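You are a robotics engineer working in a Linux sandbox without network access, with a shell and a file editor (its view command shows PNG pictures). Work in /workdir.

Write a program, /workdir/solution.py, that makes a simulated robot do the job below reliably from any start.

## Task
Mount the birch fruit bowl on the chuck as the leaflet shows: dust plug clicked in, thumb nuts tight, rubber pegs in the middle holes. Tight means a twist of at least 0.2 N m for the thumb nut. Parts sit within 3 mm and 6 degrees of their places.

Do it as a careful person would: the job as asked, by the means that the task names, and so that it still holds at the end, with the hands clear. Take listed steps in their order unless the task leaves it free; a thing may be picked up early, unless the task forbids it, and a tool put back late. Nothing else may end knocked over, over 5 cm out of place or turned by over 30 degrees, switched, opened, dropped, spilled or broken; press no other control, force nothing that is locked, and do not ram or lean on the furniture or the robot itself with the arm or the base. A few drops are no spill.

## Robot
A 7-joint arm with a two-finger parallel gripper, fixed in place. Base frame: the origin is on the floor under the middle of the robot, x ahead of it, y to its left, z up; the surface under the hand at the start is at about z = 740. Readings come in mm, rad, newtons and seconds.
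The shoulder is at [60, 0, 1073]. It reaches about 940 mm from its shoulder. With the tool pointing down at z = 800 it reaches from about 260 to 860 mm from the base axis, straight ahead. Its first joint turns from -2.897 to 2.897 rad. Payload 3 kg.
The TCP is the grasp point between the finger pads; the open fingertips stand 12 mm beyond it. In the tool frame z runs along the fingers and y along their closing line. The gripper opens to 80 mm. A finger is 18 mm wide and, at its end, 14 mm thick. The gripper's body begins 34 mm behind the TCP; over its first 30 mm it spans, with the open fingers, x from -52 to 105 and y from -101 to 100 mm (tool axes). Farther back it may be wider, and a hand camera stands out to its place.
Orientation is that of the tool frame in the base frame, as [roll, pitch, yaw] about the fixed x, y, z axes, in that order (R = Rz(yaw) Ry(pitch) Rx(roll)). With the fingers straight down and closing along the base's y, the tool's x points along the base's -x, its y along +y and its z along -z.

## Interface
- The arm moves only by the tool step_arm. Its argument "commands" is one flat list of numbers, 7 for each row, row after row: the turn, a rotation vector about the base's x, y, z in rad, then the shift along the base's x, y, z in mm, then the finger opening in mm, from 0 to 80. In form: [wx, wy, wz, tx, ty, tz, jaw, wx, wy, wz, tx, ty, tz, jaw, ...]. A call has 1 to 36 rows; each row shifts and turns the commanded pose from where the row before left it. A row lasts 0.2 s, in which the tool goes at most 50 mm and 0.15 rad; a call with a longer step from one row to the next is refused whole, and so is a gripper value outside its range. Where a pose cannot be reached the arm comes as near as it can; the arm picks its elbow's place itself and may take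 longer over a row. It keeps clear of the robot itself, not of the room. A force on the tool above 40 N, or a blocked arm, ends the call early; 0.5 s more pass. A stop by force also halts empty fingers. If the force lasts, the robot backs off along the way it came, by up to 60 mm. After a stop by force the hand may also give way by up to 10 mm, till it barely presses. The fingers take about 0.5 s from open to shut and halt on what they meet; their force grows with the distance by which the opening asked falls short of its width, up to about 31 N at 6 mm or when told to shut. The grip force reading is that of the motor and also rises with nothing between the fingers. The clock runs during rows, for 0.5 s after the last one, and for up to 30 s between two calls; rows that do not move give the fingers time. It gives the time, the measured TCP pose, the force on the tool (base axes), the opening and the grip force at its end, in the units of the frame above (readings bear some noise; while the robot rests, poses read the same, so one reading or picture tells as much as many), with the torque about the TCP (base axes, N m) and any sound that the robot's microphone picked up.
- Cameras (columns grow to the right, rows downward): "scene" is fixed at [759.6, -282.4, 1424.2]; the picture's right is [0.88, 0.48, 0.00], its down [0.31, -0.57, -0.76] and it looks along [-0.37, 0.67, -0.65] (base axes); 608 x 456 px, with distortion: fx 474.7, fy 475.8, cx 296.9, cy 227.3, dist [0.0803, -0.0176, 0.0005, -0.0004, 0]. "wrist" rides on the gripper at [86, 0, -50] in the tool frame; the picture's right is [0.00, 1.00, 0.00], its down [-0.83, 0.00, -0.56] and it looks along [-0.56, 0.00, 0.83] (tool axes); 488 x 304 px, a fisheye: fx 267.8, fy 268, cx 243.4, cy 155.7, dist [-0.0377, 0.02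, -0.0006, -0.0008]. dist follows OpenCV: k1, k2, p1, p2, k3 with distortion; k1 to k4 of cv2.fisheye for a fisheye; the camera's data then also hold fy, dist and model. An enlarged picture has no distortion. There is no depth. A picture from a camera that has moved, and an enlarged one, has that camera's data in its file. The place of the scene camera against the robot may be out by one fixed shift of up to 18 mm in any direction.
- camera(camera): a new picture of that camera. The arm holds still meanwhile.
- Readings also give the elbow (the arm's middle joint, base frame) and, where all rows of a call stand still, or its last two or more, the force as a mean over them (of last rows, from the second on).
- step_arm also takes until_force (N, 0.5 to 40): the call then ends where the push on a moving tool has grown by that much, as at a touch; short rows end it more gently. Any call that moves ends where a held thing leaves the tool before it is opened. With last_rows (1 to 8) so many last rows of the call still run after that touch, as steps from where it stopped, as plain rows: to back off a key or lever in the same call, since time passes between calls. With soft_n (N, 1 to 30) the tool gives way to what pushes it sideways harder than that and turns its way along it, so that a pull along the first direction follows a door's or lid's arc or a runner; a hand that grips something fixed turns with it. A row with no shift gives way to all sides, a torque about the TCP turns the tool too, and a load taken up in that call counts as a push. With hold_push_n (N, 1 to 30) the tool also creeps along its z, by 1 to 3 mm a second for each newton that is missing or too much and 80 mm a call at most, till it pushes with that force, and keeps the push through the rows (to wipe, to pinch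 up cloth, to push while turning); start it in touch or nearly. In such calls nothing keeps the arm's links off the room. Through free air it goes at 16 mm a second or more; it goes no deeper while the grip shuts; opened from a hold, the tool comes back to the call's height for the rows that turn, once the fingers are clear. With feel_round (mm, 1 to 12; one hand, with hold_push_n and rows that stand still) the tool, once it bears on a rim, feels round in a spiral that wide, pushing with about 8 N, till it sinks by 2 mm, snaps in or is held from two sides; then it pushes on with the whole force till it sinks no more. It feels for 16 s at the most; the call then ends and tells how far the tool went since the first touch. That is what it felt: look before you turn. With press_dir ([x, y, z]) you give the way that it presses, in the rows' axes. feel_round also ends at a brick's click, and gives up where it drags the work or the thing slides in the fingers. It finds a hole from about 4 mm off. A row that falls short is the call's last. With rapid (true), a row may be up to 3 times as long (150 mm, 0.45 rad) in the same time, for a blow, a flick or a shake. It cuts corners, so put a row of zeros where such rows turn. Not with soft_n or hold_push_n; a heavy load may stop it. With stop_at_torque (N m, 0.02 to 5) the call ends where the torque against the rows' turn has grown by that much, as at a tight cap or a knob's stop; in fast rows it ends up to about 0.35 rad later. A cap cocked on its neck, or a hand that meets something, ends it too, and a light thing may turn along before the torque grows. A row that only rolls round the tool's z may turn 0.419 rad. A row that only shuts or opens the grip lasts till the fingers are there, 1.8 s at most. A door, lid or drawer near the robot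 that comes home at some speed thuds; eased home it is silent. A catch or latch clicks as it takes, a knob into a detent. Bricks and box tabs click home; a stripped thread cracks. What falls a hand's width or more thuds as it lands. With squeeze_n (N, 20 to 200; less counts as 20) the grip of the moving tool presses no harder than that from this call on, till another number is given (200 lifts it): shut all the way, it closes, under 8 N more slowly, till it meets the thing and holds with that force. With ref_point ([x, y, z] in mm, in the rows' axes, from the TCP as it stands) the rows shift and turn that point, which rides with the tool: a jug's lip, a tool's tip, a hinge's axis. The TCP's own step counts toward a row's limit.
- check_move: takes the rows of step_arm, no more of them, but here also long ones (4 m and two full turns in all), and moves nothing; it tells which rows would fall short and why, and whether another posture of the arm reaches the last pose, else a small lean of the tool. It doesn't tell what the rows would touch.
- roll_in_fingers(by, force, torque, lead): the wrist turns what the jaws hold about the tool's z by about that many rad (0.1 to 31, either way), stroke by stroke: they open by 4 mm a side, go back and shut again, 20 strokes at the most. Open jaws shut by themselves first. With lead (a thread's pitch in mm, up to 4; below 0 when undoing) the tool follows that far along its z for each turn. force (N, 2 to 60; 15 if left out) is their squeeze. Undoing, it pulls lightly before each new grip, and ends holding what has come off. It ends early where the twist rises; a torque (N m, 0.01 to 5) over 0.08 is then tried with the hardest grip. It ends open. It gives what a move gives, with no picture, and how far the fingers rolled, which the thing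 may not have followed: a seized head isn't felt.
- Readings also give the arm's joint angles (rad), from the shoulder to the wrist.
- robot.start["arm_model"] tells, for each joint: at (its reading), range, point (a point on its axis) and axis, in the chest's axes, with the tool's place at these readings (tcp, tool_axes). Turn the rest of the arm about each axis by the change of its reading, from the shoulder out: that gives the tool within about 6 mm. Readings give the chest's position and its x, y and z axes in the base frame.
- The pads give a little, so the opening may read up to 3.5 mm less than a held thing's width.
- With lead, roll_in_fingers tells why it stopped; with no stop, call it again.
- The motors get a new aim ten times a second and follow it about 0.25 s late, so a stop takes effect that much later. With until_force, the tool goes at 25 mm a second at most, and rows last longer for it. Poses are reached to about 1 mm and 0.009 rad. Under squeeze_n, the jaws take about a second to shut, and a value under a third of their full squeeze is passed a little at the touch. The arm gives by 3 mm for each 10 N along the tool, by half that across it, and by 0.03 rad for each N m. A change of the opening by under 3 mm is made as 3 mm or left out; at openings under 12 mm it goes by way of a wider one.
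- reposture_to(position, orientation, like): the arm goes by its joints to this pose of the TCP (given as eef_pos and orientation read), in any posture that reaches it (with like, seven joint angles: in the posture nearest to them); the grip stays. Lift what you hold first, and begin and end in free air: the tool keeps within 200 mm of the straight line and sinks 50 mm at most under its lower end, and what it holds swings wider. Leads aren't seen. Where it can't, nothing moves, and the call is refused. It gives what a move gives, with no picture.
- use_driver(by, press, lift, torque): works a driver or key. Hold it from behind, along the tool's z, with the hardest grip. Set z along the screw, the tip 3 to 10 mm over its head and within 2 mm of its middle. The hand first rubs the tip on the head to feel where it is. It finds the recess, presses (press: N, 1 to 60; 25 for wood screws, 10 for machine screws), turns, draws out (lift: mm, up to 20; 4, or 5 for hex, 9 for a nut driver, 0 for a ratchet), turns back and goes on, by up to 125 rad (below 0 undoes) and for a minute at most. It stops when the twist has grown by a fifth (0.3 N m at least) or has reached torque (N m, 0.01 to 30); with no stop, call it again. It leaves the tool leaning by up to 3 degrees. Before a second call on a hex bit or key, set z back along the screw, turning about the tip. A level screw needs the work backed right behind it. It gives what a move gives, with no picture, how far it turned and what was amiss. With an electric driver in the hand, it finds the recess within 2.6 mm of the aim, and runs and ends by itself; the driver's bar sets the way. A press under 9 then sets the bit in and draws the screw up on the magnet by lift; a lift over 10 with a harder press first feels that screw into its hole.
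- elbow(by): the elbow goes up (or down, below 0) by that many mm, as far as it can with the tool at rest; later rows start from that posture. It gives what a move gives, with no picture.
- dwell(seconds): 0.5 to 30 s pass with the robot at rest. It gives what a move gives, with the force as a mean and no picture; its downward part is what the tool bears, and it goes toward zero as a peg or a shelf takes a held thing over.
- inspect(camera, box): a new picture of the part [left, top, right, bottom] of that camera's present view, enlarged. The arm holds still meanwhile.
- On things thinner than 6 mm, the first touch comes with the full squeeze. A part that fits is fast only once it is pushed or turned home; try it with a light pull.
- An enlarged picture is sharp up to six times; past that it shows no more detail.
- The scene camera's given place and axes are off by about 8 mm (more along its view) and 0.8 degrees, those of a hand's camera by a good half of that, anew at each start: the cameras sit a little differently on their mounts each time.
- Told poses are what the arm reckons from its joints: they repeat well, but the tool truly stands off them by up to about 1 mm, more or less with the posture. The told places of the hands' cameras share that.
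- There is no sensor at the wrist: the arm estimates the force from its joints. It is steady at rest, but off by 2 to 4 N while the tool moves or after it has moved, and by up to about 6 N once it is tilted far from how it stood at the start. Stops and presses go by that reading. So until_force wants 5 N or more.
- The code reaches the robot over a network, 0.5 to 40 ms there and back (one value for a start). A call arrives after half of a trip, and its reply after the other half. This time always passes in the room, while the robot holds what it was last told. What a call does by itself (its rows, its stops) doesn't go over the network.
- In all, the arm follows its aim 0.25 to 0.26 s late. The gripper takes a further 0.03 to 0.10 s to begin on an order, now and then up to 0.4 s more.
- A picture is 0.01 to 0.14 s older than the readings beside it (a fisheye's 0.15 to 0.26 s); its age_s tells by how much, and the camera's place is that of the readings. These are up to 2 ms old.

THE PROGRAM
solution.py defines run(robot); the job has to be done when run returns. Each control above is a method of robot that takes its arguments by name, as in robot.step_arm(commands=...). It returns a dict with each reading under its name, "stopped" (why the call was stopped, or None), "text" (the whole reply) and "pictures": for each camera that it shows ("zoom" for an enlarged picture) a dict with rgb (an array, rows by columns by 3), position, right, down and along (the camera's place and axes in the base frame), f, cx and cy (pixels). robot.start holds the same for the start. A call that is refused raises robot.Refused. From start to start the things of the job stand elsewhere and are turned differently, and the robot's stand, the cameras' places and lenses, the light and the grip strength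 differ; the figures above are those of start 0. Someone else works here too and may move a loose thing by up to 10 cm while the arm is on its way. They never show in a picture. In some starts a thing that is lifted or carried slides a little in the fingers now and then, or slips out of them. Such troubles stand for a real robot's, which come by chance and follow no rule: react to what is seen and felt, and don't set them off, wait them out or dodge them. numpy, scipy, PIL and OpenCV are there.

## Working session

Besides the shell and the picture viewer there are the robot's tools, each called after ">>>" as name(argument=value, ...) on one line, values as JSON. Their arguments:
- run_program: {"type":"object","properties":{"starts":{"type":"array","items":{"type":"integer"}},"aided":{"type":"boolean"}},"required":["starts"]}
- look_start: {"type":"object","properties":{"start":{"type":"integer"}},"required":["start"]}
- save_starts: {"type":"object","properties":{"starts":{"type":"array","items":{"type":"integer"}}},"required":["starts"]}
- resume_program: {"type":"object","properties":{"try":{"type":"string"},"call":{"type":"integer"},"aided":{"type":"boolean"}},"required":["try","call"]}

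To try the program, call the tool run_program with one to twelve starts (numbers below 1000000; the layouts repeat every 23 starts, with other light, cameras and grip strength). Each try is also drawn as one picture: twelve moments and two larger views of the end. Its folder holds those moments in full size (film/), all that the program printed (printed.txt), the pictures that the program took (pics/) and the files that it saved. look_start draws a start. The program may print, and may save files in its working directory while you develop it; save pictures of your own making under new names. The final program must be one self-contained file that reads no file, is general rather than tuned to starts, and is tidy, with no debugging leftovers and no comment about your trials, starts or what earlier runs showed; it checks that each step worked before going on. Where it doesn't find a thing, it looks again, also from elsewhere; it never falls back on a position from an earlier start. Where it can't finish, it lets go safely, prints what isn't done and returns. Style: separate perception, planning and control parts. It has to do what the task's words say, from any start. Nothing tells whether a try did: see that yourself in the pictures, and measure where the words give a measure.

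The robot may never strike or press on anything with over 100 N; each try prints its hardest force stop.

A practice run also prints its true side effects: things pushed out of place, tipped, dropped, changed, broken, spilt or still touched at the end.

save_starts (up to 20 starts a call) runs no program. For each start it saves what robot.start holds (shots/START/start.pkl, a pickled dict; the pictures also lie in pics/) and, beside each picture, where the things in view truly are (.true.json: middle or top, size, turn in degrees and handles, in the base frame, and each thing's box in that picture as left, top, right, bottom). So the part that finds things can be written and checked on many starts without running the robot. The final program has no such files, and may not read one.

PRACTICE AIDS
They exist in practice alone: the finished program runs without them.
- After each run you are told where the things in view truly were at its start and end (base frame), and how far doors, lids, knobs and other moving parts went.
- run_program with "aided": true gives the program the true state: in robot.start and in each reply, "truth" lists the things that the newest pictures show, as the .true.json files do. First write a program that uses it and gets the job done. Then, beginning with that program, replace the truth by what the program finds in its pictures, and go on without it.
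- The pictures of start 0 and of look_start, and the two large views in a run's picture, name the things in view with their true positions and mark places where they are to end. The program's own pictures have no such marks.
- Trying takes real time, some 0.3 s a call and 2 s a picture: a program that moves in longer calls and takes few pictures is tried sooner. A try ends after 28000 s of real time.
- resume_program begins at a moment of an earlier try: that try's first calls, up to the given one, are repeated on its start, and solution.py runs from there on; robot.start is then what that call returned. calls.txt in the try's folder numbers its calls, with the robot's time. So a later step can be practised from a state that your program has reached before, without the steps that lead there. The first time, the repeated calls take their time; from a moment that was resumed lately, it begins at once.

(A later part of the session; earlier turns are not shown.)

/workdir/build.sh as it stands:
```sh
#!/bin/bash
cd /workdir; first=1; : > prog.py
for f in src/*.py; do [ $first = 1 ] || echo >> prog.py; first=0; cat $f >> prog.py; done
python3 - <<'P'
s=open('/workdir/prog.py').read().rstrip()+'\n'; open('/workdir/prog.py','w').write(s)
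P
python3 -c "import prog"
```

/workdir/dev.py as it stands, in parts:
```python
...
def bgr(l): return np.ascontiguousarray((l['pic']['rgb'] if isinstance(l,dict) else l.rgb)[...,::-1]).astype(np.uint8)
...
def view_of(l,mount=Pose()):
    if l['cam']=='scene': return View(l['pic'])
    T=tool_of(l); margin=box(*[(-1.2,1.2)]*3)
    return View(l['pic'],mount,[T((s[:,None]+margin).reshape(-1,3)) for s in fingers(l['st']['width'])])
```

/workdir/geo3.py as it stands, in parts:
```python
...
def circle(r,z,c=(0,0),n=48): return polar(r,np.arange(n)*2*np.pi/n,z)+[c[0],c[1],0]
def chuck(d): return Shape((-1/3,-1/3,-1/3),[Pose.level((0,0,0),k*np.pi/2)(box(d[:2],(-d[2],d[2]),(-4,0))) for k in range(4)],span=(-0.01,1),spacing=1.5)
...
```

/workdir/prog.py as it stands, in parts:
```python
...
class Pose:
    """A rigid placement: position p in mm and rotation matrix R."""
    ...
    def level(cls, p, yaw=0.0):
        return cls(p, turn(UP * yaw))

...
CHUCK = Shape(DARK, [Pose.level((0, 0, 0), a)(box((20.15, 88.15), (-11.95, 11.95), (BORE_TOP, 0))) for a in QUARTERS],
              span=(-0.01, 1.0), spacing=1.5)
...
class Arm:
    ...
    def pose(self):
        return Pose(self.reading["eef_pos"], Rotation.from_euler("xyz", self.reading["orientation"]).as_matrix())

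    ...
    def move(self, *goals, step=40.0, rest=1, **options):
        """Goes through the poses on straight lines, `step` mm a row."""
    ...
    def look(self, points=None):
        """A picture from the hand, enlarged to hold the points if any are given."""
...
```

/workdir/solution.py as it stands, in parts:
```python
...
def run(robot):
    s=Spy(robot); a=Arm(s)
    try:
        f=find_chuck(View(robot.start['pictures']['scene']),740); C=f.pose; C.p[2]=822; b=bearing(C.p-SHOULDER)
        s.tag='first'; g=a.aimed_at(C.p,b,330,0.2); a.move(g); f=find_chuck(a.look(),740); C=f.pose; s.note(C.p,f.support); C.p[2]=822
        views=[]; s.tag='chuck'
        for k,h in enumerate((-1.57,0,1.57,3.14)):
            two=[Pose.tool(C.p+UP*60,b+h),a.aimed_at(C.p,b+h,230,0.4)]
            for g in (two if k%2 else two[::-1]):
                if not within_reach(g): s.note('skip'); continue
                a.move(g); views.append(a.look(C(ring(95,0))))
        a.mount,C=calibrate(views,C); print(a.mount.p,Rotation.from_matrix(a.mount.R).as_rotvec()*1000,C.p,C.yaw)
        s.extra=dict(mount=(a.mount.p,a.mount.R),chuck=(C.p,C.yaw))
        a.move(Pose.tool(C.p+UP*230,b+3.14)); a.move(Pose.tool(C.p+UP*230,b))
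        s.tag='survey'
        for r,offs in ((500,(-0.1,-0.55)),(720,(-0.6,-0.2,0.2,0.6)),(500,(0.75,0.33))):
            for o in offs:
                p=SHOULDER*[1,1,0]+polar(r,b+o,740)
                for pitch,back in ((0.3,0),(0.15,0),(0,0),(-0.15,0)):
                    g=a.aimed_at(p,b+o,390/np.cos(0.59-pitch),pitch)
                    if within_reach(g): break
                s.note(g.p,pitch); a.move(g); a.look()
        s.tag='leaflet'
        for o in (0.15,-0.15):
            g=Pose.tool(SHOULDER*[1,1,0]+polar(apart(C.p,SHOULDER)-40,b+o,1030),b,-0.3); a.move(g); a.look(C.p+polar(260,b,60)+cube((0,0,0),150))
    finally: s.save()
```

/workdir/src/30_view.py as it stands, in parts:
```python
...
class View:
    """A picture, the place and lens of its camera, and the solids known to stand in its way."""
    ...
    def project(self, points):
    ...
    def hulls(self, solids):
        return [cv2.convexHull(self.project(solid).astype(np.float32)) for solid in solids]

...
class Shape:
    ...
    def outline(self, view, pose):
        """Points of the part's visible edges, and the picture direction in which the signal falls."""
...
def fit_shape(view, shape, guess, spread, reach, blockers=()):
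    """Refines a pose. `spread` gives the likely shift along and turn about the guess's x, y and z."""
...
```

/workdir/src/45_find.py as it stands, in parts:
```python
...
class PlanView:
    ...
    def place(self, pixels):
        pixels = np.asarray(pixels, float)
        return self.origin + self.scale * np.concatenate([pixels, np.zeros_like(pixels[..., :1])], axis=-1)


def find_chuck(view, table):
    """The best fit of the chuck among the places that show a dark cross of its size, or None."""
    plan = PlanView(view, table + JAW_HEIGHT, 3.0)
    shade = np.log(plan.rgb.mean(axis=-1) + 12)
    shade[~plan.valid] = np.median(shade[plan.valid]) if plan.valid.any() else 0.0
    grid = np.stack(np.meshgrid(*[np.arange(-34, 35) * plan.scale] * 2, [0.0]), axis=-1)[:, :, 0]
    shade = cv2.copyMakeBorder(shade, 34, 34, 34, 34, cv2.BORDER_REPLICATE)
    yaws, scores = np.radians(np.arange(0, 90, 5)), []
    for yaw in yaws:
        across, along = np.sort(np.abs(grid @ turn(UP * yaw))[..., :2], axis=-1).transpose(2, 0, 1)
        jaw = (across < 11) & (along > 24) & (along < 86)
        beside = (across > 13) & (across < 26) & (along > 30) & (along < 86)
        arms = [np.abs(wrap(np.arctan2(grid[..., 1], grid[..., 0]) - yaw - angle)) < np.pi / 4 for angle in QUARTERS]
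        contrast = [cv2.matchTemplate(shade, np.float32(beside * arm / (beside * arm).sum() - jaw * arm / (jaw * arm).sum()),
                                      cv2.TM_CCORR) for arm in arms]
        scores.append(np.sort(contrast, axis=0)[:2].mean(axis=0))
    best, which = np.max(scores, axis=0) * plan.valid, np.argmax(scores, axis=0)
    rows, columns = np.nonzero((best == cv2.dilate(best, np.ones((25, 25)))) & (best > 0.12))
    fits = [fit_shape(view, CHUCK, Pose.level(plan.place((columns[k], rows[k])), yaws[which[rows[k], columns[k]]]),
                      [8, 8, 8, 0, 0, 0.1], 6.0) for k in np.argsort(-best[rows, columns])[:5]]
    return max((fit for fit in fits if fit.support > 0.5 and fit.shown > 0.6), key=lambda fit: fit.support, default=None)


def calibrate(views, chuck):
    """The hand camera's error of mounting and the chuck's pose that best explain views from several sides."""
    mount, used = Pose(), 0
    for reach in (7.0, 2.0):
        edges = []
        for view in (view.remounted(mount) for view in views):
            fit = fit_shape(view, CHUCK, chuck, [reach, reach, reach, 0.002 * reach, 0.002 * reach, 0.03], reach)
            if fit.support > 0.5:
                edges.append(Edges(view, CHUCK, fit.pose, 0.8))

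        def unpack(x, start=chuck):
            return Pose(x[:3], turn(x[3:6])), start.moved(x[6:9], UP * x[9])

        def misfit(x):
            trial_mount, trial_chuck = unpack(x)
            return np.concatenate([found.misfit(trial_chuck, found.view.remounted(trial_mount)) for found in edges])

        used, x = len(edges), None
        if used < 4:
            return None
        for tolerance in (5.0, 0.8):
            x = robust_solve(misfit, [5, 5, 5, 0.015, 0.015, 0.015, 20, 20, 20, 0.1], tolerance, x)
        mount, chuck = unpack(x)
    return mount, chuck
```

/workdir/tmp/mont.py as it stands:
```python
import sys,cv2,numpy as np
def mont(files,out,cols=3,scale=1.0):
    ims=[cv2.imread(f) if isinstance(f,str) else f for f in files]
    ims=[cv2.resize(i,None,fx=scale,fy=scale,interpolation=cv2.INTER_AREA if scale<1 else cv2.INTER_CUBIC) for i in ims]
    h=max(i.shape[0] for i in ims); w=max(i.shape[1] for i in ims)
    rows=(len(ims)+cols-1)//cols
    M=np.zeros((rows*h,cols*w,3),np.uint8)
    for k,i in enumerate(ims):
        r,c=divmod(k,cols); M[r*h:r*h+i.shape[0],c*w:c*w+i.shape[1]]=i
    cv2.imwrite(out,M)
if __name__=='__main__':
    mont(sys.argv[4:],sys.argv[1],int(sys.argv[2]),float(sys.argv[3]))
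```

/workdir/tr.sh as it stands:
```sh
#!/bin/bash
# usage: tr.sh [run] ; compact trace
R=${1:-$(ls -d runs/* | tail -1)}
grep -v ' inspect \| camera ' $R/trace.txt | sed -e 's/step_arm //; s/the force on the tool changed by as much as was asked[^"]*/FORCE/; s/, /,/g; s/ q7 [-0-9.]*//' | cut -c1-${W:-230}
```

>>> run_program(starts=[23,24,26], aided=true)

```text
start 23: the program ran to its end; ended at 46 s after 39 calls; force stops 0; side effects: none; picture: runs/016_start23/film.png
truly, at the start (base frame, mm): jaw plate middle [215.0, 478.0, 750.0], turned 142.0 degrees; jaw plate middle [372.0, 646.0, 750.0], turned 118.0 degrees; jaw plate middle [245.0, 802.0, 750.0], turned -105.0 degrees; jaw plate middle [80.0, 637.0, 750.0], turned -83.0 degrees; rubber peg middle [643.0, 127.0, 761.0], turned -45.0 degrees; rubber peg middle [676.0, 95.0, 761.0], turned -45.0 degrees; rubber peg middle [679.0, 163.0, 761.0], turned -45.0 degrees; rubber peg middle [711.0, 130.0, 761.0], turned -45.0 degrees; rubber peg middle [714.0, 198.0, 761.0], turned -45.0 degrees; rubber peg middle [747.0, 165.0, 761.0], turned -45.0 degrees; rubber peg middle [750.0, 233.0, 761.0], turned -45.0 degrees; rubber peg middle [782.0, 201.0, 761.0], turned -45.0 degrees; birch fruit bowl middle [607.0, 319.0, 772.0], turned -24.0 degrees; dust plug middle [306.0, 394.0, 753.0], turned -93.0 degrees; thumb nut middle [368.0, 302.0, 752.0], turned -28.0 degrees; thumb nut middle [405.0, 209.0, 752.0], turned -158.0 degrees
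truly, at the end (base frame, mm): jaw plate middle [215.0, 478.0, 750.0], turned 142.0 degrees; jaw plate middle [372.0, 646.0, 750.0], turned 118.0 degrees; jaw plate middle [245.0, 802.0, 750.0], turned -105.0 degrees; jaw plate middle [80.0, 637.0, 750.0], turned -83.0 degrees; rubber peg middle [643.0, 127.0, 761.0], turned -45.0 degrees; rubber peg middle [676.0, 95.0, 761.0], turned -45.0 degrees; rubber peg middle [679.0, 163.0, 761.0], turned -45.0 degrees; rubber peg middle [711.0, 130.0, 761.0], turned -45.0 degrees; rubber peg middle [714.0, 198.0, 761.0], turned -45.0 degrees; rubber peg middle [747.0, 165.0, 761.0], turned -45.0 degrees; rubber peg middle [750.0, 233.0, 761.0], turned -45.0 degrees; rubber peg middle [782.0, 201.0, 761.0], turned -45.0 degrees; birch fruit bowl middle [607.0, 319.0, 772.0], turned -24.0 degrees; dust plug middle [306.0, 394.0, 753.0], turned -93.0 degrees; thumb nut middle [368.0, 302.0, 752.0], turned -28.0 degrees; thumb nut middle [405.0, 209.0, 752.0], turned -158.0 degrees
[-0.09 -0.24  4.87] [-6.09  2.84  0.3 ] [423.67 452.88 821.26] 0.004098211125999639

start 24: the program ran to its end; ended at 46 s after 39 calls; force stops 0; side effects: none; picture: runs/016_start24/film.png
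truly, at the start (base frame, mm): jaw plate middle [263.0, 417.0, 750.0], turned 162.0 degrees; jaw plate middle [432.0, 568.0, 750.0], turned -40.0 degrees; jaw plate middle [312.0, 725.0, 750.0], turned 32.0 degrees; jaw plate middle [147.0, 581.0, 750.0], turned -30.0 degrees; rubber peg middle [714.0, 57.0, 761.0], turned -45.0 degrees; rubber peg middle [747.0, 24.0, 761.0], turned -45.0 degrees; rubber peg middle [750.0, 92.0, 761.0], turned -45.0 degrees; rubber peg middle [782.0, 59.0, 761.0], turned -45.0 degrees; rubber peg middle [785.0, 127.0, 761.0], turned -45.0 degrees; rubber peg middle [817.0, 95.0, 761.0], turned -45.0 degrees; rubber peg middle [820.0, 163.0, 761.0], turned -45.0 degrees; rubber peg middle [853.0, 130.0, 761.0], turned -45.0 degrees; birch fruit bowl middle [705.0, 286.0, 772.0], turned -57.0 degrees; dust plug middle [369.0, 245.0, 753.0], turned -55.0 degrees; thumb nut middle [542.0, 216.0, 752.0], turned 103.0 degrees; thumb nut middle [594.0, 171.0, 752.0], turned -42.0 degrees
truly, at the end (base frame, mm): jaw plate middle [263.0, 417.0, 750.0], turned 162.0 degrees; jaw plate middle [432.0, 568.0, 750.0], turned -40.0 degrees; jaw plate middle [312.0, 725.0, 750.0], turned 32.0 degrees; jaw plate middle [147.0, 581.0, 750.0], turned -30.0 degrees; rubber peg middle [714.0, 57.0, 761.0], turned -45.0 degrees; rubber peg middle [747.0, 24.0, 761.0], turned -45.0 degrees; rubber peg middle [750.0, 92.0, 761.0], turned -45.0 degrees; rubber peg middle [782.0, 59.0, 761.0], turned -45.0 degrees; rubber peg middle [785.0, 127.0, 761.0], turned -45.0 degrees; rubber peg middle [817.0, 95.0, 761.0], turned -45.0 degrees; rubber peg middle [820.0, 163.0, 761.0], turned -45.0 degrees; rubber peg middle [853.0, 130.0, 761.0], turned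 -45.0 degrees; birch fruit bowl middle [705.0, 286.0, 772.0], turned -57.0 degrees; dust plug middle [369.0, 245.0, 753.0], turned -55.0 degrees; thumb nut middle [542.0, 216.0, 752.0], turned 103.0 degrees; thumb nut middle [594.0, 171.0, 752.0], turned -42.0 degrees
[ 0.44 -0.39  8.2 ] [-4.51  2.62 -3.15] [494.58 381.64 821.57] 0.006389710961443868

start 26: the program crashed; ended at 0 s after 1 calls; force stops 0; side effects: none; picture: runs/016_start26/film.png
truly, at the start (base frame, mm): jaw plate middle [289.0, 398.0, 750.0], turned -139.0 degrees; jaw plate middle [351.0, 661.0, 750.0], turned -131.0 degrees; jaw plate middle [263.0, 847.0, 750.0], turned -31.0 degrees; jaw plate middle [148.0, 604.0, 750.0], turned -7.0 degrees; rubber peg middle [643.0, 127.0, 761.0], turned -45.0 degrees; rubber peg middle [676.0, 95.0, 761.0], turned -45.0 degrees; rubber peg middle [679.0, 163.0, 761.0], turned -45.0 degrees; rubber peg middle [711.0, 130.0, 761.0], turned -45.0 degrees; rubber peg middle [714.0, 198.0, 761.0], turned -45.0 degrees; rubber peg middle [747.0, 165.0, 761.0], turned -45.0 degrees; rubber peg middle [750.0, 233.0, 761.0], turned -45.0 degrees; rubber peg middle [782.0, 201.0, 761.0], turned -45.0 degrees; birch fruit bowl middle [586.0, 304.0, 772.0], turned -53.0 degrees; dust plug middle [340.0, 259.0, 753.0], turned 46.0 degrees; thumb nut middle [401.0, 317.0, 752.0], turned -30.0 degrees; thumb nut middle [397.0, 250.0, 752.0], turned -31.0 degrees
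truly, at the end (base frame, mm): jaw plate middle [289.0, 398.0, 750.0], turned -139.0 degrees; jaw plate middle [351.0, 661.0, 750.0], turned -131.0 degrees; jaw plate middle [263.0, 847.0, 750.0], turned -31.0 degrees; jaw plate middle [148.0, 604.0, 750.0], turned -7.0 degrees; rubber peg middle [643.0, 127.0, 761.0], turned -45.0 degrees; rubber peg middle [676.0, 95.0, 761.0], turned -45.0 degrees; rubber peg middle [679.0, 163.0, 761.0], turned -45.0 degrees; rubber peg middle [711.0, 130.0, 761.0], turned -45.0 degrees; rubber peg middle [714.0, 198.0, 761.0], turned -45.0 degrees; rubber peg middle [747.0, 165.0, 761.0], turned -45.0 degrees; rubber peg middle [750.0, 233.0, 761.0], turned -45.0 degrees; rubber peg middle [782.0, 201.0, 761.0], turned -45.0 degrees; birch fruit bowl middle [586.0, 304.0, 772.0], turned -53.0 degrees; dust plug middle [340.0, 259.0, 753.0], turned 46.0 degrees; thumb nut middle [401.0, 317.0, 752.0], turned -30.0 degrees; thumb nut middle [397.0, 250.0, 752.0], turned -31.0 degrees
Traceback (most recent call last):
  File "solution.py", line 6, in run
    f=find_chuck(View(robot.start['pictures']['scene']),740); C=f.pose; C.p[2]=822; b=bearing(C.p-SHOULDER)
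                                                                ^^^^^^
AttributeError: 'NoneType' object has no attribute 'pose'
```

```bash
cd /workdir; ls runs | tail -3; W=170 ./tr.sh | cut -c1-170
```

```text
016_start23
016_start24
016_start26
```

```bash
cd /workdir && W=150 ./tr.sh runs/016_start24 | cut -c1-150 | grep -v "^[0-9]* [0-9]*r.*t [0-9.]* .*F " ; grep -c "out of reach" runs/016_start2[34]/trace.txt; python - <<'E'
from dev import *
L=pickle.load(open('runs/016_start24/log.pkl','rb'))
ims=[]
for l in L[1:]:
    m=l['extra'] and Pose(*l['extra']['mount']) or Pose()
    v=view_of(l,m); im=bgr(l).copy()
    for h in v.hulls(v.blockers): cv2.polylines(im,[h.astype(np.int32)],True,(0,255,0))
    ims.append(im)
mont([i for i in ims if i.shape[0]<400],'tmp/m.png',3); mont([cv2.resize(i,(300,300)) for i in ims if i.shape[0]>400],'tmp/m2.png',5)
print([np.array(l['st']['joint angles']).round(1).tolist() for l in L[1:]])
E
```

```text
# [492.   378.22 826.8 ] 1.0
# skip
# [ 427.61  251.12 1062.54] 0.3
# [ 500.25   66.22 1062.54] 0.3
# [ 721.84   66.75 1062.54] 0.3
# [ 643.6   319.22 1062.54] 0.3
# [ 473.22  521.28 1062.54] 0.3
# [ 237.6   641.05 1062.54] 0.3
# [ 113.96  441.92 1062.54] 0.3
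# [ 289.46  381.51 1062.54] 0.3
runs/016_start23/trace.txt:0
runs/016_start24/trace.txt:0
[[0.4, 0.1, 0.4, 1.9, -0.0, 1.3, 0.0], [0.5, 0.4, 0.2, 2.1, -0.1, 0.7, 1.7], [0.3, 0.4, 0.4, 2.1, -0.2, 0.7, 0.2], [0.4, 0.5, 0.4, 1.6, -0.2, 1.4, 0.1], [0.3, 0.3, 0.6, 2.0, -0.7, 1.1, -1.0], [0.1, 0.4, 0.7, 2.1, -0.4, 0.7, -1.3], [-0.2, 0.6, 0.9, 2.1, -0.7, 0.8, -2.7], [-0.5, 0.2, 1.2, 2.4, -0.6, 0.3, -2.7], [-0.1, -0.2, 0.7, 2.2, 0.1, 1.4, -0.1], [-0.4, -0.1, 0.5, 2.2, 0.1, 1.4, -0.1], [-0.2, 0.7, 0.5, 1.1, -0.3, 1.7, 0.1], [0.1, 0.7, 0.6, 1.2, -0.3, 1.7, 0.2], [0.4, 0.7, 0.7, 1.1, -0.4, 1.7, 0.2], [0.8, 0.8, 0.8, 1.1, -0.5, 1.7, 0.2], [0.3, -0.3, 1.1, 2.2, 0.2, 1.4, -0.2], [0.1, -0.2, 0.9, 2.2, 0.1, 1.4, -0.1], [-0.1, -0.2, 0.9, 2.4, 0.1, 0.6, 0.1], [-0.1, -0.1, 0.7, 2.4, 0.2, 0.6, -0.3]]
```

View /workdir/tmp/m.png

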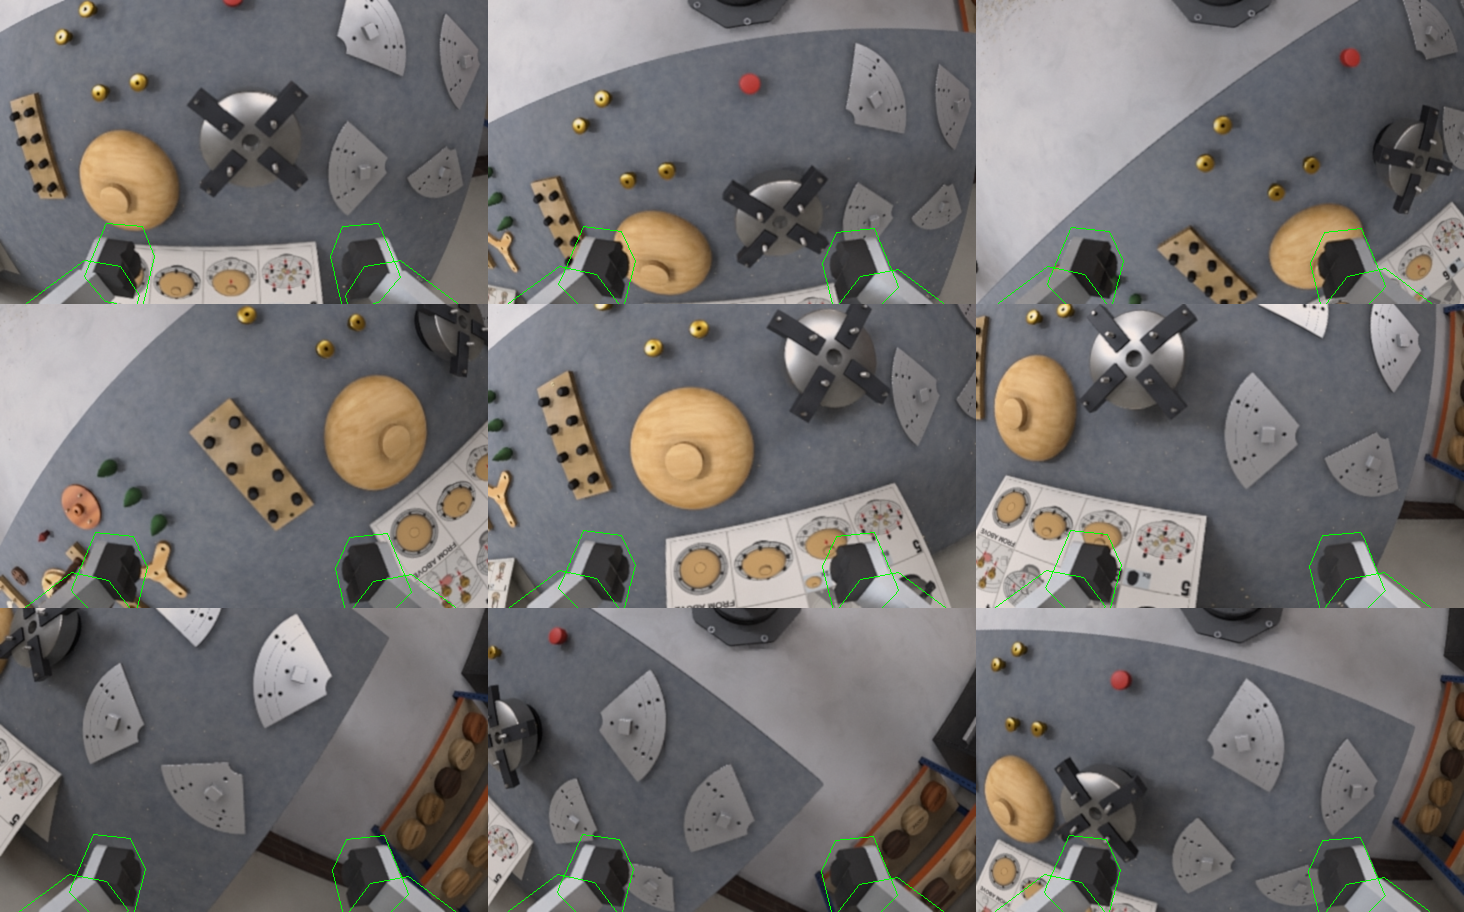

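View /workdir/tmp/m2.png

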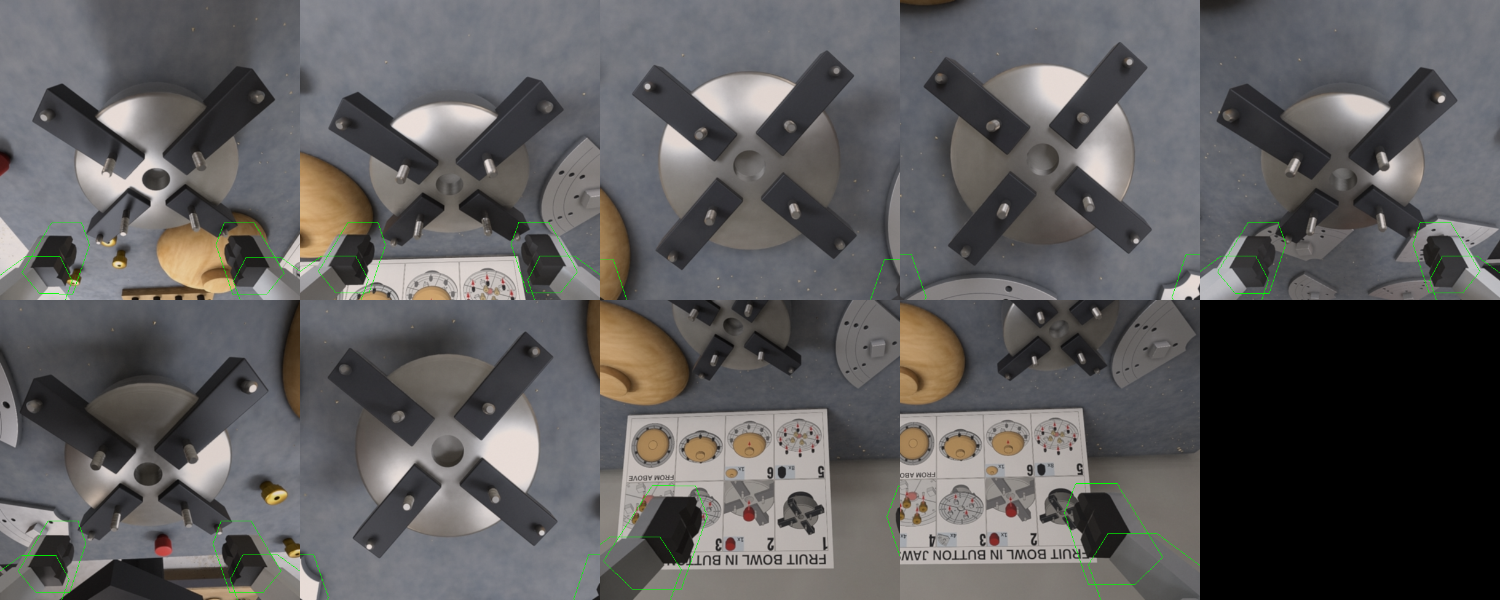

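```bash
cd /workdir && python - <<'E'
s=open('src/45_find.py').read()
i=s.index("    fits = [fit_shape(view, CHUCK"); j=s.index("def calibrate")
s=s[:i]+'''    fits = [fit_shape(view, CHUCK, Pose.level(plan.place((columns[k], rows[k])), yaws[which[rows[k], columns[k]]]),
                      [8, 8, 8, 0, 0, 0.1], 6.0) for k in np.argsort(-best[rows, columns])[:5]]
    return sorted((fit for fit in fits if fit.shown > 0.6), key=lambda fit: -fit.support)


'''+s[j:]
s=s.replace('''"""The best fit of the chuck among the places that show a dark cross of its size, or None."""''','''"""Fits of the chuck at the places that show a dark cross of its size, the best first."""''')
open('src/45_find.py','w').write(s)
s=open('solution.py').read()
s=s.replace("740); C=f.pose","740)[0]; C=f.pose").replace("a.move(g); a.look()","a.move(g)\n                if abs(a.reading['joint angles'][2])>0.5: a.reading=s.elbow(by=150)\n                a.look()")
open('solution.py','w').write(s)
E
./build.sh; python - <<'E'
from dev import *
for k in range(12):
    s=pickle.load(open(f'shots/{k}/start.pkl','rb')); print(k,[(f.pose.p.round().tolist(),round(f.support,2)) for f in find_chuck(View(s['pictures']['scene']),740)][:3])
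E
ls runs/016_start26/pics
```

```text
0 [([449.0, 427.0, 822.0], 0.81), ([262.0, -33.0, 820.0], 0.19), ([214.0, 720.0, 822.0], 0.16)]
1 [([488.0, 377.0, 823.0], 0.82), ([793.0, 48.0, 820.0], 0.28), ([28.0, 420.0, 822.0], 0.22)]
2 [([383.0, 493.0, 824.0], 0.82), ([682.0, 167.0, 821.0], 0.22), ([232.0, 4.0, 821.0], 0.13)]
3 [([403.0, 463.0, 818.0], 0.93), ([822.0, -39.0, 822.0], 0.56), ([890.0, 59.0, 823.0], 0.41)]
4 [([556.0, -34.0, 823.0], 0.91), ([526.0, -463.0, 820.0], 0.36), ([966.0, 26.0, 824.0], 0.35)]
5 [([445.0, 381.0, 822.0], 0.88), ([447.0, 257.0, 824.0], 0.34), ([135.0, -188.0, 820.0], 0.16)]
6 [([521.0, 23.0, 819.0], 1.0), ([498.0, -715.0, 822.0], 0.55), ([461.0, -356.0, 820.0], 0.31)]
7 [([529.0, 489.0, 820.0], 0.85), ([132.0, 853.0, 823.0], 0.33), ([233.0, -2.0, 825.0], 0.16)]
8 [([459.0, 434.0, 828.0], 0.86), ([214.0, -41.0, 821.0], 0.22), ([219.0, 13.0, 821.0], 0.2)]
9 [([511.0, 453.0, 822.0], 0.88), ([762.0, 174.0, 822.0], 0.34), ([531.0, -25.0, 821.0], 0.24)]
10 [([505.0, -100.0, 821.0], 0.75), ([492.0, -483.0, 819.0], 0.34), ([892.0, 34.0, 821.0], 0.28)]
11 [([344.0, 461.0, 821.0], 0.91), ([611.0, 129.0, 821.0], 0.26), ([575.0, 186.0, 821.0], 0.2)]
000_scene.json
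000_scene.png
000_wrist.json
000_wrist.png
001_wrist.json
001_wrist.png
```

>>> run_program(starts=[26,27,29,30,33,34], aided=true)

```text
start 26: the program crashed; ended at 15 s after 15 calls; force stops 0; side effects: none; picture: runs/017_start26/film.png
truly, at the start (base frame, mm): jaw plate middle [289.0, 398.0, 750.0], turned -139.0 degrees; jaw plate middle [351.0, 661.0, 750.0], turned -131.0 degrees; jaw plate middle [263.0, 847.0, 750.0], turned -31.0 degrees; jaw plate middle [148.0, 604.0, 750.0], turned -7.0 degrees; rubber peg middle [643.0, 127.0, 761.0], turned -45.0 degrees; rubber peg middle [676.0, 95.0, 761.0], turned -45.0 degrees; rubber peg middle [679.0, 163.0, 761.0], turned -45.0 degrees; rubber peg middle [711.0, 130.0, 761.0], turned -45.0 degrees; rubber peg middle [714.0, 198.0, 761.0], turned -45.0 degrees; rubber peg middle [747.0, 165.0, 761.0], turned -45.0 degrees; rubber peg middle [750.0, 233.0, 761.0], turned -45.0 degrees; rubber peg middle [782.0, 201.0, 761.0], turned -45.0 degrees; birch fruit bowl middle [586.0, 304.0, 772.0], turned -53.0 degrees; dust plug middle [340.0, 259.0, 753.0], turned 46.0 degrees; thumb nut middle [401.0, 317.0, 752.0], turned -30.0 degrees; thumb nut middle [397.0, 250.0, 752.0], turned -31.0 degrees
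truly, at the end (base frame, mm): jaw plate middle [289.0, 398.0, 750.0], turned -139.0 degrees; jaw plate middle [351.0, 661.0, 750.0], turned -131.0 degrees; jaw plate middle [263.0, 847.0, 750.0], turned -31.0 degrees; jaw plate middle [148.0, 604.0, 750.0], turned -7.0 degrees; rubber peg middle [643.0, 127.0, 761.0], turned -45.0 degrees; rubber peg middle [676.0, 95.0, 761.0], turned -45.0 degrees; rubber peg middle [679.0, 163.0, 761.0], turned -45.0 degrees; rubber peg middle [711.0, 130.0, 761.0], turned -45.0 degrees; rubber peg middle [714.0, 198.0, 761.0], turned -45.0 degrees; rubber peg middle [747.0, 165.0, 761.0], turned -45.0 degrees; rubber peg middle [750.0, 233.0, 761.0], turned -45.0 degrees; rubber peg middle [782.0, 201.0, 761.0], turned -45.0 degrees; birch fruit bowl middle [586.0, 304.0, 772.0], turned -53.0 degrees; dust plug middle [340.0, 259.0, 753.0], turned 46.0 degrees; thumb nut middle [401.0, 317.0, 752.0], turned -30.0 degrees; thumb nut middle [397.0, 250.0, 752.0], turned -31.0 degrees
Traceback (most recent call last):
  File "solution.py", line 14, in run
    a.mount,C=calibrate(views,C); print(a.mount.p,Rotation.from_matrix(a.mount.R).as_rotvec()*1000,C.p,C.yaw)
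    ^^^^^^^^^
TypeError: cannot unpack non-iterable NoneType object

start 27: the program ran to its end; ended at 49 s after 41 calls; force stops 0; side effects: none; picture: runs/017_start27/film.png
truly, at the start (base frame, mm): jaw plate middle [416.0, 62.0, 750.0], turned 61.0 degrees; jaw plate middle [659.0, 161.0, 750.0], turned 77.0 degrees; jaw plate middle [718.0, 334.0, 750.0], turned 111.0 degrees; jaw plate middle [462.0, 295.0, 750.0], turned -5.0 degrees; rubber peg middle [495.0, -415.0, 761.0], turned -90.0 degrees; rubber peg middle [495.0, -461.0, 761.0], turned -90.0 degrees; rubber peg middle [545.0, -415.0, 761.0], turned -90.0 degrees; rubber peg middle [545.0, -461.0, 761.0], turned -90.0 degrees; rubber peg middle [595.0, -415.0, 761.0], turned -90.0 degrees; rubber peg middle [595.0, -461.0, 761.0], turned -90.0 degrees; rubber peg middle [645.0, -415.0, 761.0], turned -90.0 degrees; rubber peg middle [645.0, -461.0, 761.0], turned -90.0 degrees; birch fruit bowl middle [609.0, -194.0, 772.0], turned -87.0 degrees; dust plug middle [404.0, -121.0, 753.0], turned -46.0 degrees; thumb nut middle [382.0, -173.0, 752.0], turned -90.0 degrees; thumb nut middle [474.0, -159.0, 752.0], turned -95.0 degrees
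truly, at the end (base frame, mm): jaw plate middle [416.0, 62.0, 750.0], turned 61.0 degrees; jaw plate middle [659.0, 161.0, 750.0], turned 77.0 degrees; jaw plate middle [718.0, 334.0, 750.0], turned 111.0 degrees; jaw plate middle [462.0, 295.0, 750.0], turned -5.0 degrees; rubber peg middle [495.0, -415.0, 761.0], turned -90.0 degrees; rubber peg middle [495.0, -461.0, 761.0], turned -90.0 degrees; rubber peg middle [545.0, -415.0, 761.0], turned -90.0 degrees; rubber peg middle [545.0, -461.0, 761.0], turned -90.0 degrees; rubber peg middle [595.0, -415.0, 761.0], turned -90.0 degrees; rubber peg middle [595.0, -461.0, 761.0], turned -90.0 degrees; rubber peg middle [645.0, -415.0, 761.0], turned -90.0 degrees; rubber peg middle [645.0, -461.0, 761.0], turned -90.0 degrees; birch fruit bowl middle [609.0, -194.0, 772.0], turned -87.0 degrees; dust plug middle [404.0, -121.0, 753.0], turned -46.0 degrees; thumb nut middle [382.0, -173.0, 752.0], turned -90.0 degrees; thumb nut middle [474.0, -159.0, 752.0], turned -95.0 degrees
[3.67 2.66 0.87] [-4.56  4.83  2.3 ] [571.13 -30.4  821.69] 0.7812759191865759

start 29: the program ran to its end; ended at 47 s after 42 calls; force stops 0; side effects: none; picture: runs/017_start29/film.png
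truly, at the start (base frame, mm): jaw plate middle [349.0, 150.0, 750.0], turned -151.0 degrees; jaw plate middle [558.0, 192.0, 750.0], turned -74.0 degrees; jaw plate middle [690.0, 396.0, 750.0], turned -127.0 degrees; jaw plate middle [488.0, 380.0, 750.0], turned 171.0 degrees; rubber peg middle [445.0, -365.0, 761.0], turned -90.0 degrees; rubber peg middle [445.0, -411.0, 761.0], turned -90.0 degrees; rubber peg middle [495.0, -365.0, 761.0], turned -90.0 degrees; rubber peg middle [495.0, -411.0, 761.0], turned -90.0 degrees; rubber peg middle [545.0, -365.0, 761.0], turned -90.0 degrees; rubber peg middle [545.0, -411.0, 761.0], turned -90.0 degrees; rubber peg middle [595.0, -365.0, 761.0], turned -90.0 degrees; rubber peg middle [595.0, -411.0, 761.0], turned -90.0 degrees; birch fruit bowl middle [584.0, -227.0, 772.0], turned -89.0 degrees; dust plug middle [322.0, 8.0, 753.0], turned -95.0 degrees; thumb nut middle [402.0, -6.0, 752.0], turned 158.0 degrees; thumb nut middle [448.0, -118.0, 752.0], turned -80.0 degrees
truly, at the end (base frame, mm): jaw plate middle [349.0, 150.0, 750.0], turned -151.0 degrees; jaw plate middle [558.0, 192.0, 750.0], turned -74.0 degrees; jaw plate middle [690.0, 396.0, 750.0], turned -127.0 degrees; jaw plate middle [488.0, 380.0, 750.0], turned 171.0 degrees; rubber peg middle [445.0, -365.0, 761.0], turned -90.0 degrees; rubber peg middle [445.0, -411.0, 761.0], turned -90.0 degrees; rubber peg middle [495.0, -365.0, 761.0], turned -90.0 degrees; rubber peg middle [495.0, -411.0, 761.0], turned -90.0 degrees; rubber peg middle [545.0, -365.0, 761.0], turned -90.0 degrees; rubber peg middle [545.0, -411.0, 761.0], turned -90.0 degrees; rubber peg middle [595.0, -365.0, 761.0], turned -90.0 degrees; rubber peg middle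 [595.0, -411.0, 761.0], turned -90.0 degrees; birch fruit bowl middle [584.0, -227.0, 772.0], turned -89.0 degrees; dust plug middle [322.0, 8.0, 753.0], turned -95.0 degrees; thumb nut middle [402.0, -6.0, 752.0], turned 158.0 degrees; thumb nut middle [448.0, -118.0, 752.0], turned -80.0 degrees
[ 1.3  -0.33  4.74] [2.5  7.65 0.66] [519.06  20.14 821.38] 0.7887139825518885

start 30: the program ran to its end; ended at 48 s after 41 calls; force stops 0; side effects: none; picture: runs/017_start30/film.png
truly, at the start (base frame, mm): jaw plate middle [274.0, 550.0, 750.0], turned 133.0 degrees; jaw plate middle [480.0, 704.0, 750.0], turned 143.0 degrees; jaw plate middle [320.0, 812.0, 750.0], turned -88.0 degrees; jaw plate middle [133.0, 673.0, 750.0], turned 31.0 degrees; rubber peg middle [750.0, 163.0, 761.0], turned -45.0 degrees; rubber peg middle [782.0, 130.0, 761.0], turned -45.0 degrees; rubber peg middle [785.0, 198.0, 761.0], turned -45.0 degrees; rubber peg middle [817.0, 165.0, 761.0], turned -45.0 degrees; rubber peg middle [820.0, 233.0, 761.0], turned -45.0 degrees; rubber peg middle [853.0, 201.0, 761.0], turned -45.0 degrees; rubber peg middle [856.0, 269.0, 761.0], turned -45.0 degrees; rubber peg middle [888.0, 236.0, 761.0], turned -45.0 degrees; birch fruit bowl middle [705.0, 343.0, 772.0], turned -47.0 degrees; dust plug middle [345.0, 392.0, 753.0], turned -48.0 degrees; thumb nut middle [530.0, 367.0, 752.0], turned -39.0 degrees; thumb nut middle [507.0, 275.0, 752.0], turned 145.0 degrees
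truly, at the end (base frame, mm): jaw plate middle [274.0, 550.0, 750.0], turned 133.0 degrees; jaw plate middle [480.0, 704.0, 750.0], turned 143.0 degrees; jaw plate middle [320.0, 812.0, 750.0], turned -88.0 degrees; jaw plate middle [133.0, 673.0, 750.0], turned 31.0 degrees; rubber peg middle [750.0, 163.0, 761.0], turned -45.0 degrees; rubber peg middle [782.0, 130.0, 761.0], turned -45.0 degrees; rubber peg middle [785.0, 198.0, 761.0], turned -45.0 degrees; rubber peg middle [817.0, 165.0, 761.0], turned -45.0 degrees; rubber peg middle [820.0, 233.0, 761.0], turned -45.0 degrees; rubber peg middle [853.0, 201.0, 761.0], turned -45.0 degrees; rubber peg middle [856.0, 269.0, 761.0], turned -45.0 degrees; rubber peg middle [888.0, 236.0, 761.0], turned -45.0 degrees; birch fruit bowl middle [705.0, 343.0, 772.0], turned -47.0 degrees; dust plug middle [345.0, 392.0, 753.0], turned -48.0 degrees; thumb nut middle [530.0, 367.0, 752.0], turned -39.0 degrees; thumb nut middle [507.0, 275.0, 752.0], turned 145.0 degrees
[-1.38  2.71  7.53] [-0.35  8.3   0.43] [530.47 488.33 822.1 ] 0.0036491460905137617

start 33: the program crashed; ended at 20 s after 17 calls; force stops 0; side effects: none; picture: runs/017_start33/film.png
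truly, at the start (base frame, mm): jaw plate middle [385.0, 49.0, 750.0], turned 83.0 degrees; jaw plate middle [598.0, 72.0, 750.0], turned 81.0 degrees; jaw plate middle [704.0, 336.0, 750.0], turned -59.0 degrees; jaw plate middle [384.0, 236.0, 750.0], turned -7.0 degrees; rubber peg middle [445.0, -465.0, 761.0], turned -90.0 degrees; rubber peg middle [445.0, -511.0, 761.0], turned -90.0 degrees; rubber peg middle [495.0, -465.0, 761.0], turned -90.0 degrees; rubber peg middle [495.0, -511.0, 761.0], turned -90.0 degrees; rubber peg middle [545.0, -465.0, 761.0], turned -90.0 degrees; rubber peg middle [545.0, -511.0, 761.0], turned -90.0 degrees; rubber peg middle [595.0, -465.0, 761.0], turned -90.0 degrees; rubber peg middle [595.0, -511.0, 761.0], turned -90.0 degrees; birch fruit bowl middle [586.0, -305.0, 772.0], turned -83.0 degrees; dust plug middle [350.0, -201.0, 753.0], turned -174.0 degrees; thumb nut middle [419.0, -101.0, 752.0], turned -60.0 degrees; thumb nut middle [375.0, -258.0, 752.0], turned -103.0 degrees
truly, at the end (base frame, mm): jaw plate middle [385.0, 49.0, 750.0], turned 83.0 degrees; jaw plate middle [598.0, 72.0, 750.0], turned 81.0 degrees; jaw plate middle [704.0, 336.0, 750.0], turned -59.0 degrees; jaw plate middle [384.0, 236.0, 750.0], turned -7.0 degrees; rubber peg middle [445.0, -465.0, 761.0], turned -90.0 degrees; rubber peg middle [445.0, -511.0, 761.0], turned -90.0 degrees; rubber peg middle [495.0, -465.0, 761.0], turned -90.0 degrees; rubber peg middle [495.0, -511.0, 761.0], turned -90.0 degrees; rubber peg middle [545.0, -465.0, 761.0], turned -90.0 degrees; rubber peg middle [545.0, -511.0, 761.0], turned -90.0 degrees; rubber peg middle [595.0, -465.0, 761.0], turned -90.0 degrees; rubber peg middle [595.0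, -511.0, 761.0], turned -90.0 degrees; birch fruit bowl middle [586.0, -305.0, 772.0], turned -83.0 degrees; dust plug middle [350.0, -201.0, 753.0], turned -174.0 degrees; thumb nut middle [419.0, -101.0, 752.0], turned -60.0 degrees; thumb nut middle [375.0, -258.0, 752.0], turned -103.0 degrees
Traceback (most recent call last):
  File "solution.py", line 14, in run
    a.mount,C=calibrate(views,C); print(a.mount.p,Rotation.from_matrix(a.mount.R).as_rotvec()*1000,C.p,C.yaw)
    ^^^^^^^^^
TypeError: cannot unpack non-iterable NoneType object

start 34: the program ran to its end; ended at 51 s after 44 calls; force stops 0; side effects: none; picture: runs/017_start34/film.png
truly, at the start (base frame, mm): jaw plate middle [175.0, 430.0, 750.0], turned 44.0 degrees; jaw plate middle [317.0, 626.0, 750.0], turned -58.0 degrees; jaw plate middle [204.0, 847.0, 750.0], turned -55.0 degrees; jaw plate middle [44.0, 650.0, 750.0], turned 170.0 degrees; rubber peg middle [573.0, 127.0, 761.0], turned -45.0 degrees; rubber peg middle [605.0, 95.0, 761.0], turned -45.0 degrees; rubber peg middle [608.0, 163.0, 761.0], turned -45.0 degrees; rubber peg middle [641.0, 130.0, 761.0], turned -45.0 degrees; rubber peg middle [643.0, 198.0, 761.0], turned -45.0 degrees; rubber peg middle [676.0, 165.0, 761.0], turned -45.0 degrees; rubber peg middle [679.0, 233.0, 761.0], turned -45.0 degrees; rubber peg middle [711.0, 201.0, 761.0], turned -45.0 degrees; birch fruit bowl middle [502.0, 328.0, 772.0], turned -57.0 degrees; dust plug middle [284.0, 252.0, 753.0], turned -27.0 degrees; thumb nut middle [298.0, 374.0, 752.0], turned -104.0 degrees; thumb nut middle [353.0, 237.0, 752.0], turned 161.0 degrees
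truly, at the end (base frame, mm): jaw plate middle [175.0, 430.0, 750.0], turned 44.0 degrees; jaw plate middle [317.0, 626.0, 750.0], turned -58.0 degrees; jaw plate middle [204.0, 847.0, 750.0], turned -55.0 degrees; jaw plate middle [44.0, 650.0, 750.0], turned 170.0 degrees; rubber peg middle [573.0, 127.0, 761.0], turned -45.0 degrees; rubber peg middle [605.0, 95.0, 761.0], turned -45.0 degrees; rubber peg middle [608.0, 163.0, 761.0], turned -45.0 degrees; rubber peg middle [641.0, 130.0, 761.0], turned -45.0 degrees; rubber peg middle [643.0, 198.0, 761.0], turned -45.0 degrees; rubber peg middle [676.0, 165.0, 761.0], turned -45.0 degrees; rubber peg middle [679.0, 233.0, 761.0], turned -45.0 degrees; rubber peg middle [711.0, 201.0, 761.0], turned -45.0 degrees; birch fruit bowl middle [502.0, 328.0, 772.0], turned -57.0 degrees; dust plug middle [284.0, 252.0, 753.0], turned -27.0 degrees; thumb nut middle [298.0, 374.0, 752.0], turned -104.0 degrees; thumb nut middle [353.0, 237.0, 752.0], turned 161.0 degrees
[ 0.41 -2.09 -8.96] [-7.77 -1.14  1.64] [352.67 452.75 821.63] 0.0005180309821281123
```

```bash
cd /workdir; grep -c "out of reach" runs/017*/trace.txt; grep -h elbow runs/017_start30/trace.txt | cut -c1-200
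```

```text
runs/017_start26/trace.txt:0
runs/017_start27/trace.txt:2
runs/017_start29/trace.txt:3
runs/017_start30/trace.txt:2
runs/017_start33/trace.txt:0
runs/017_start34/trace.txt:5
31 elbow {'by': 150} -> t 39.6 [169.5, 654.4, 1061.6] [3.141, -0.302, -1.734] F [2.3, 0.1, 0.0] T [-0.17, 0.16, -0.04] w 80.0 0.1 q7 0.106 ['out of reach, approached as far as the arm can: row 1']
34 elbow {'by': 150} -> t 42.3 [67.6, 443.5, 1060.8] [-3.138, -0.301, -1.583] F [2.2, 0.9, 0.9] T [-0.11, 0.18, 0.11] w 80.0 0.0 q7 -0.054 ['out of reach, approached as far as the arm can: row 1']
```

```bash
cd /workdir
cat >> dev.py <<'E'
def draw(v,shape,pose,im=None,col=(0,255,0),k=1):
    im=bgr(v).copy() if im is None else im
    p,n=shape.outline(v,pose)
    for q in v.project(pose(p)): cv2.circle(im,(int(round(q[0]*k)),int(round(q[1]*k))),0 if k<2 else 1,col,-1)
    return im
E
python - <<'E'
from dev import *
ims=[]
for r in ('26','33'):
    L=pickle.load(open(f'runs/017_start{r}/log.pkl','rb'))
    F=find_chuck(view_of(L[1]),740); print([(f.pose.p.round(),round(f.support,2)) for f in F]); C=F[0].pose; C.p[2]=822
    ims.append(cv2.resize(draw(view_of(L[1]),CHUCK,C),(300,187)))
    for l in L[2:]:
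        v=view_of(l); f=fit_shape(v,CHUCK,C,[7,7,7,.014,.014,.03],7); print(round(f.support,2),(f.pose.p-C.p).round(1),end='; ')
        ims.append(cv2.resize(draw(v,CHUCK,f.pose,draw(v,CHUCK,C,col=(0,0,255))),(300,300)))
    print()
mont(ims,'tmp/m.png',5)
E
```

```text
[(array([424., 444., 820.]), 0.95), (array([493., 372., 814.]), 0.29), (array([397., 489., 822.]), 0.23), (array([675., 210., 819.]), 0.17), (array([633., 147., 820.]), 0.16)]
0.91 [-0.8  1.5 -0.9]; 1.0 [-2.   0.8  1.9]; 0.39 [ 6.3 -3.   1.2]; 0.9 [ 7.3  7.5 -0.8]; 0.32 [ 0.  -0.8 -0.5]; 0.4 [-0.   3.3  0.8]; 
[(array([513., -81., 823.]), 1.0), (array([ 482., -368.,  823.]), 0.41), (array([ 532., -369.,  823.]), 0.3), (array([ 457., -417.,  824.]), 0.25), (array([ 475., -180.,  823.]), 0.2)]
0.86 [5.6 8.5 0.6]; 0.92 [-0.9  0.8  1.1]; 1.0 [0.7 1.  3.2]; 0.45 [2.3 0.8 3.5]; 0.47 [ 4.6 -2.6  1.5]; 0.37 [ 3.5 -1.2 -6.1]; 0.07 [1.8 1.1 6.1]; 
```

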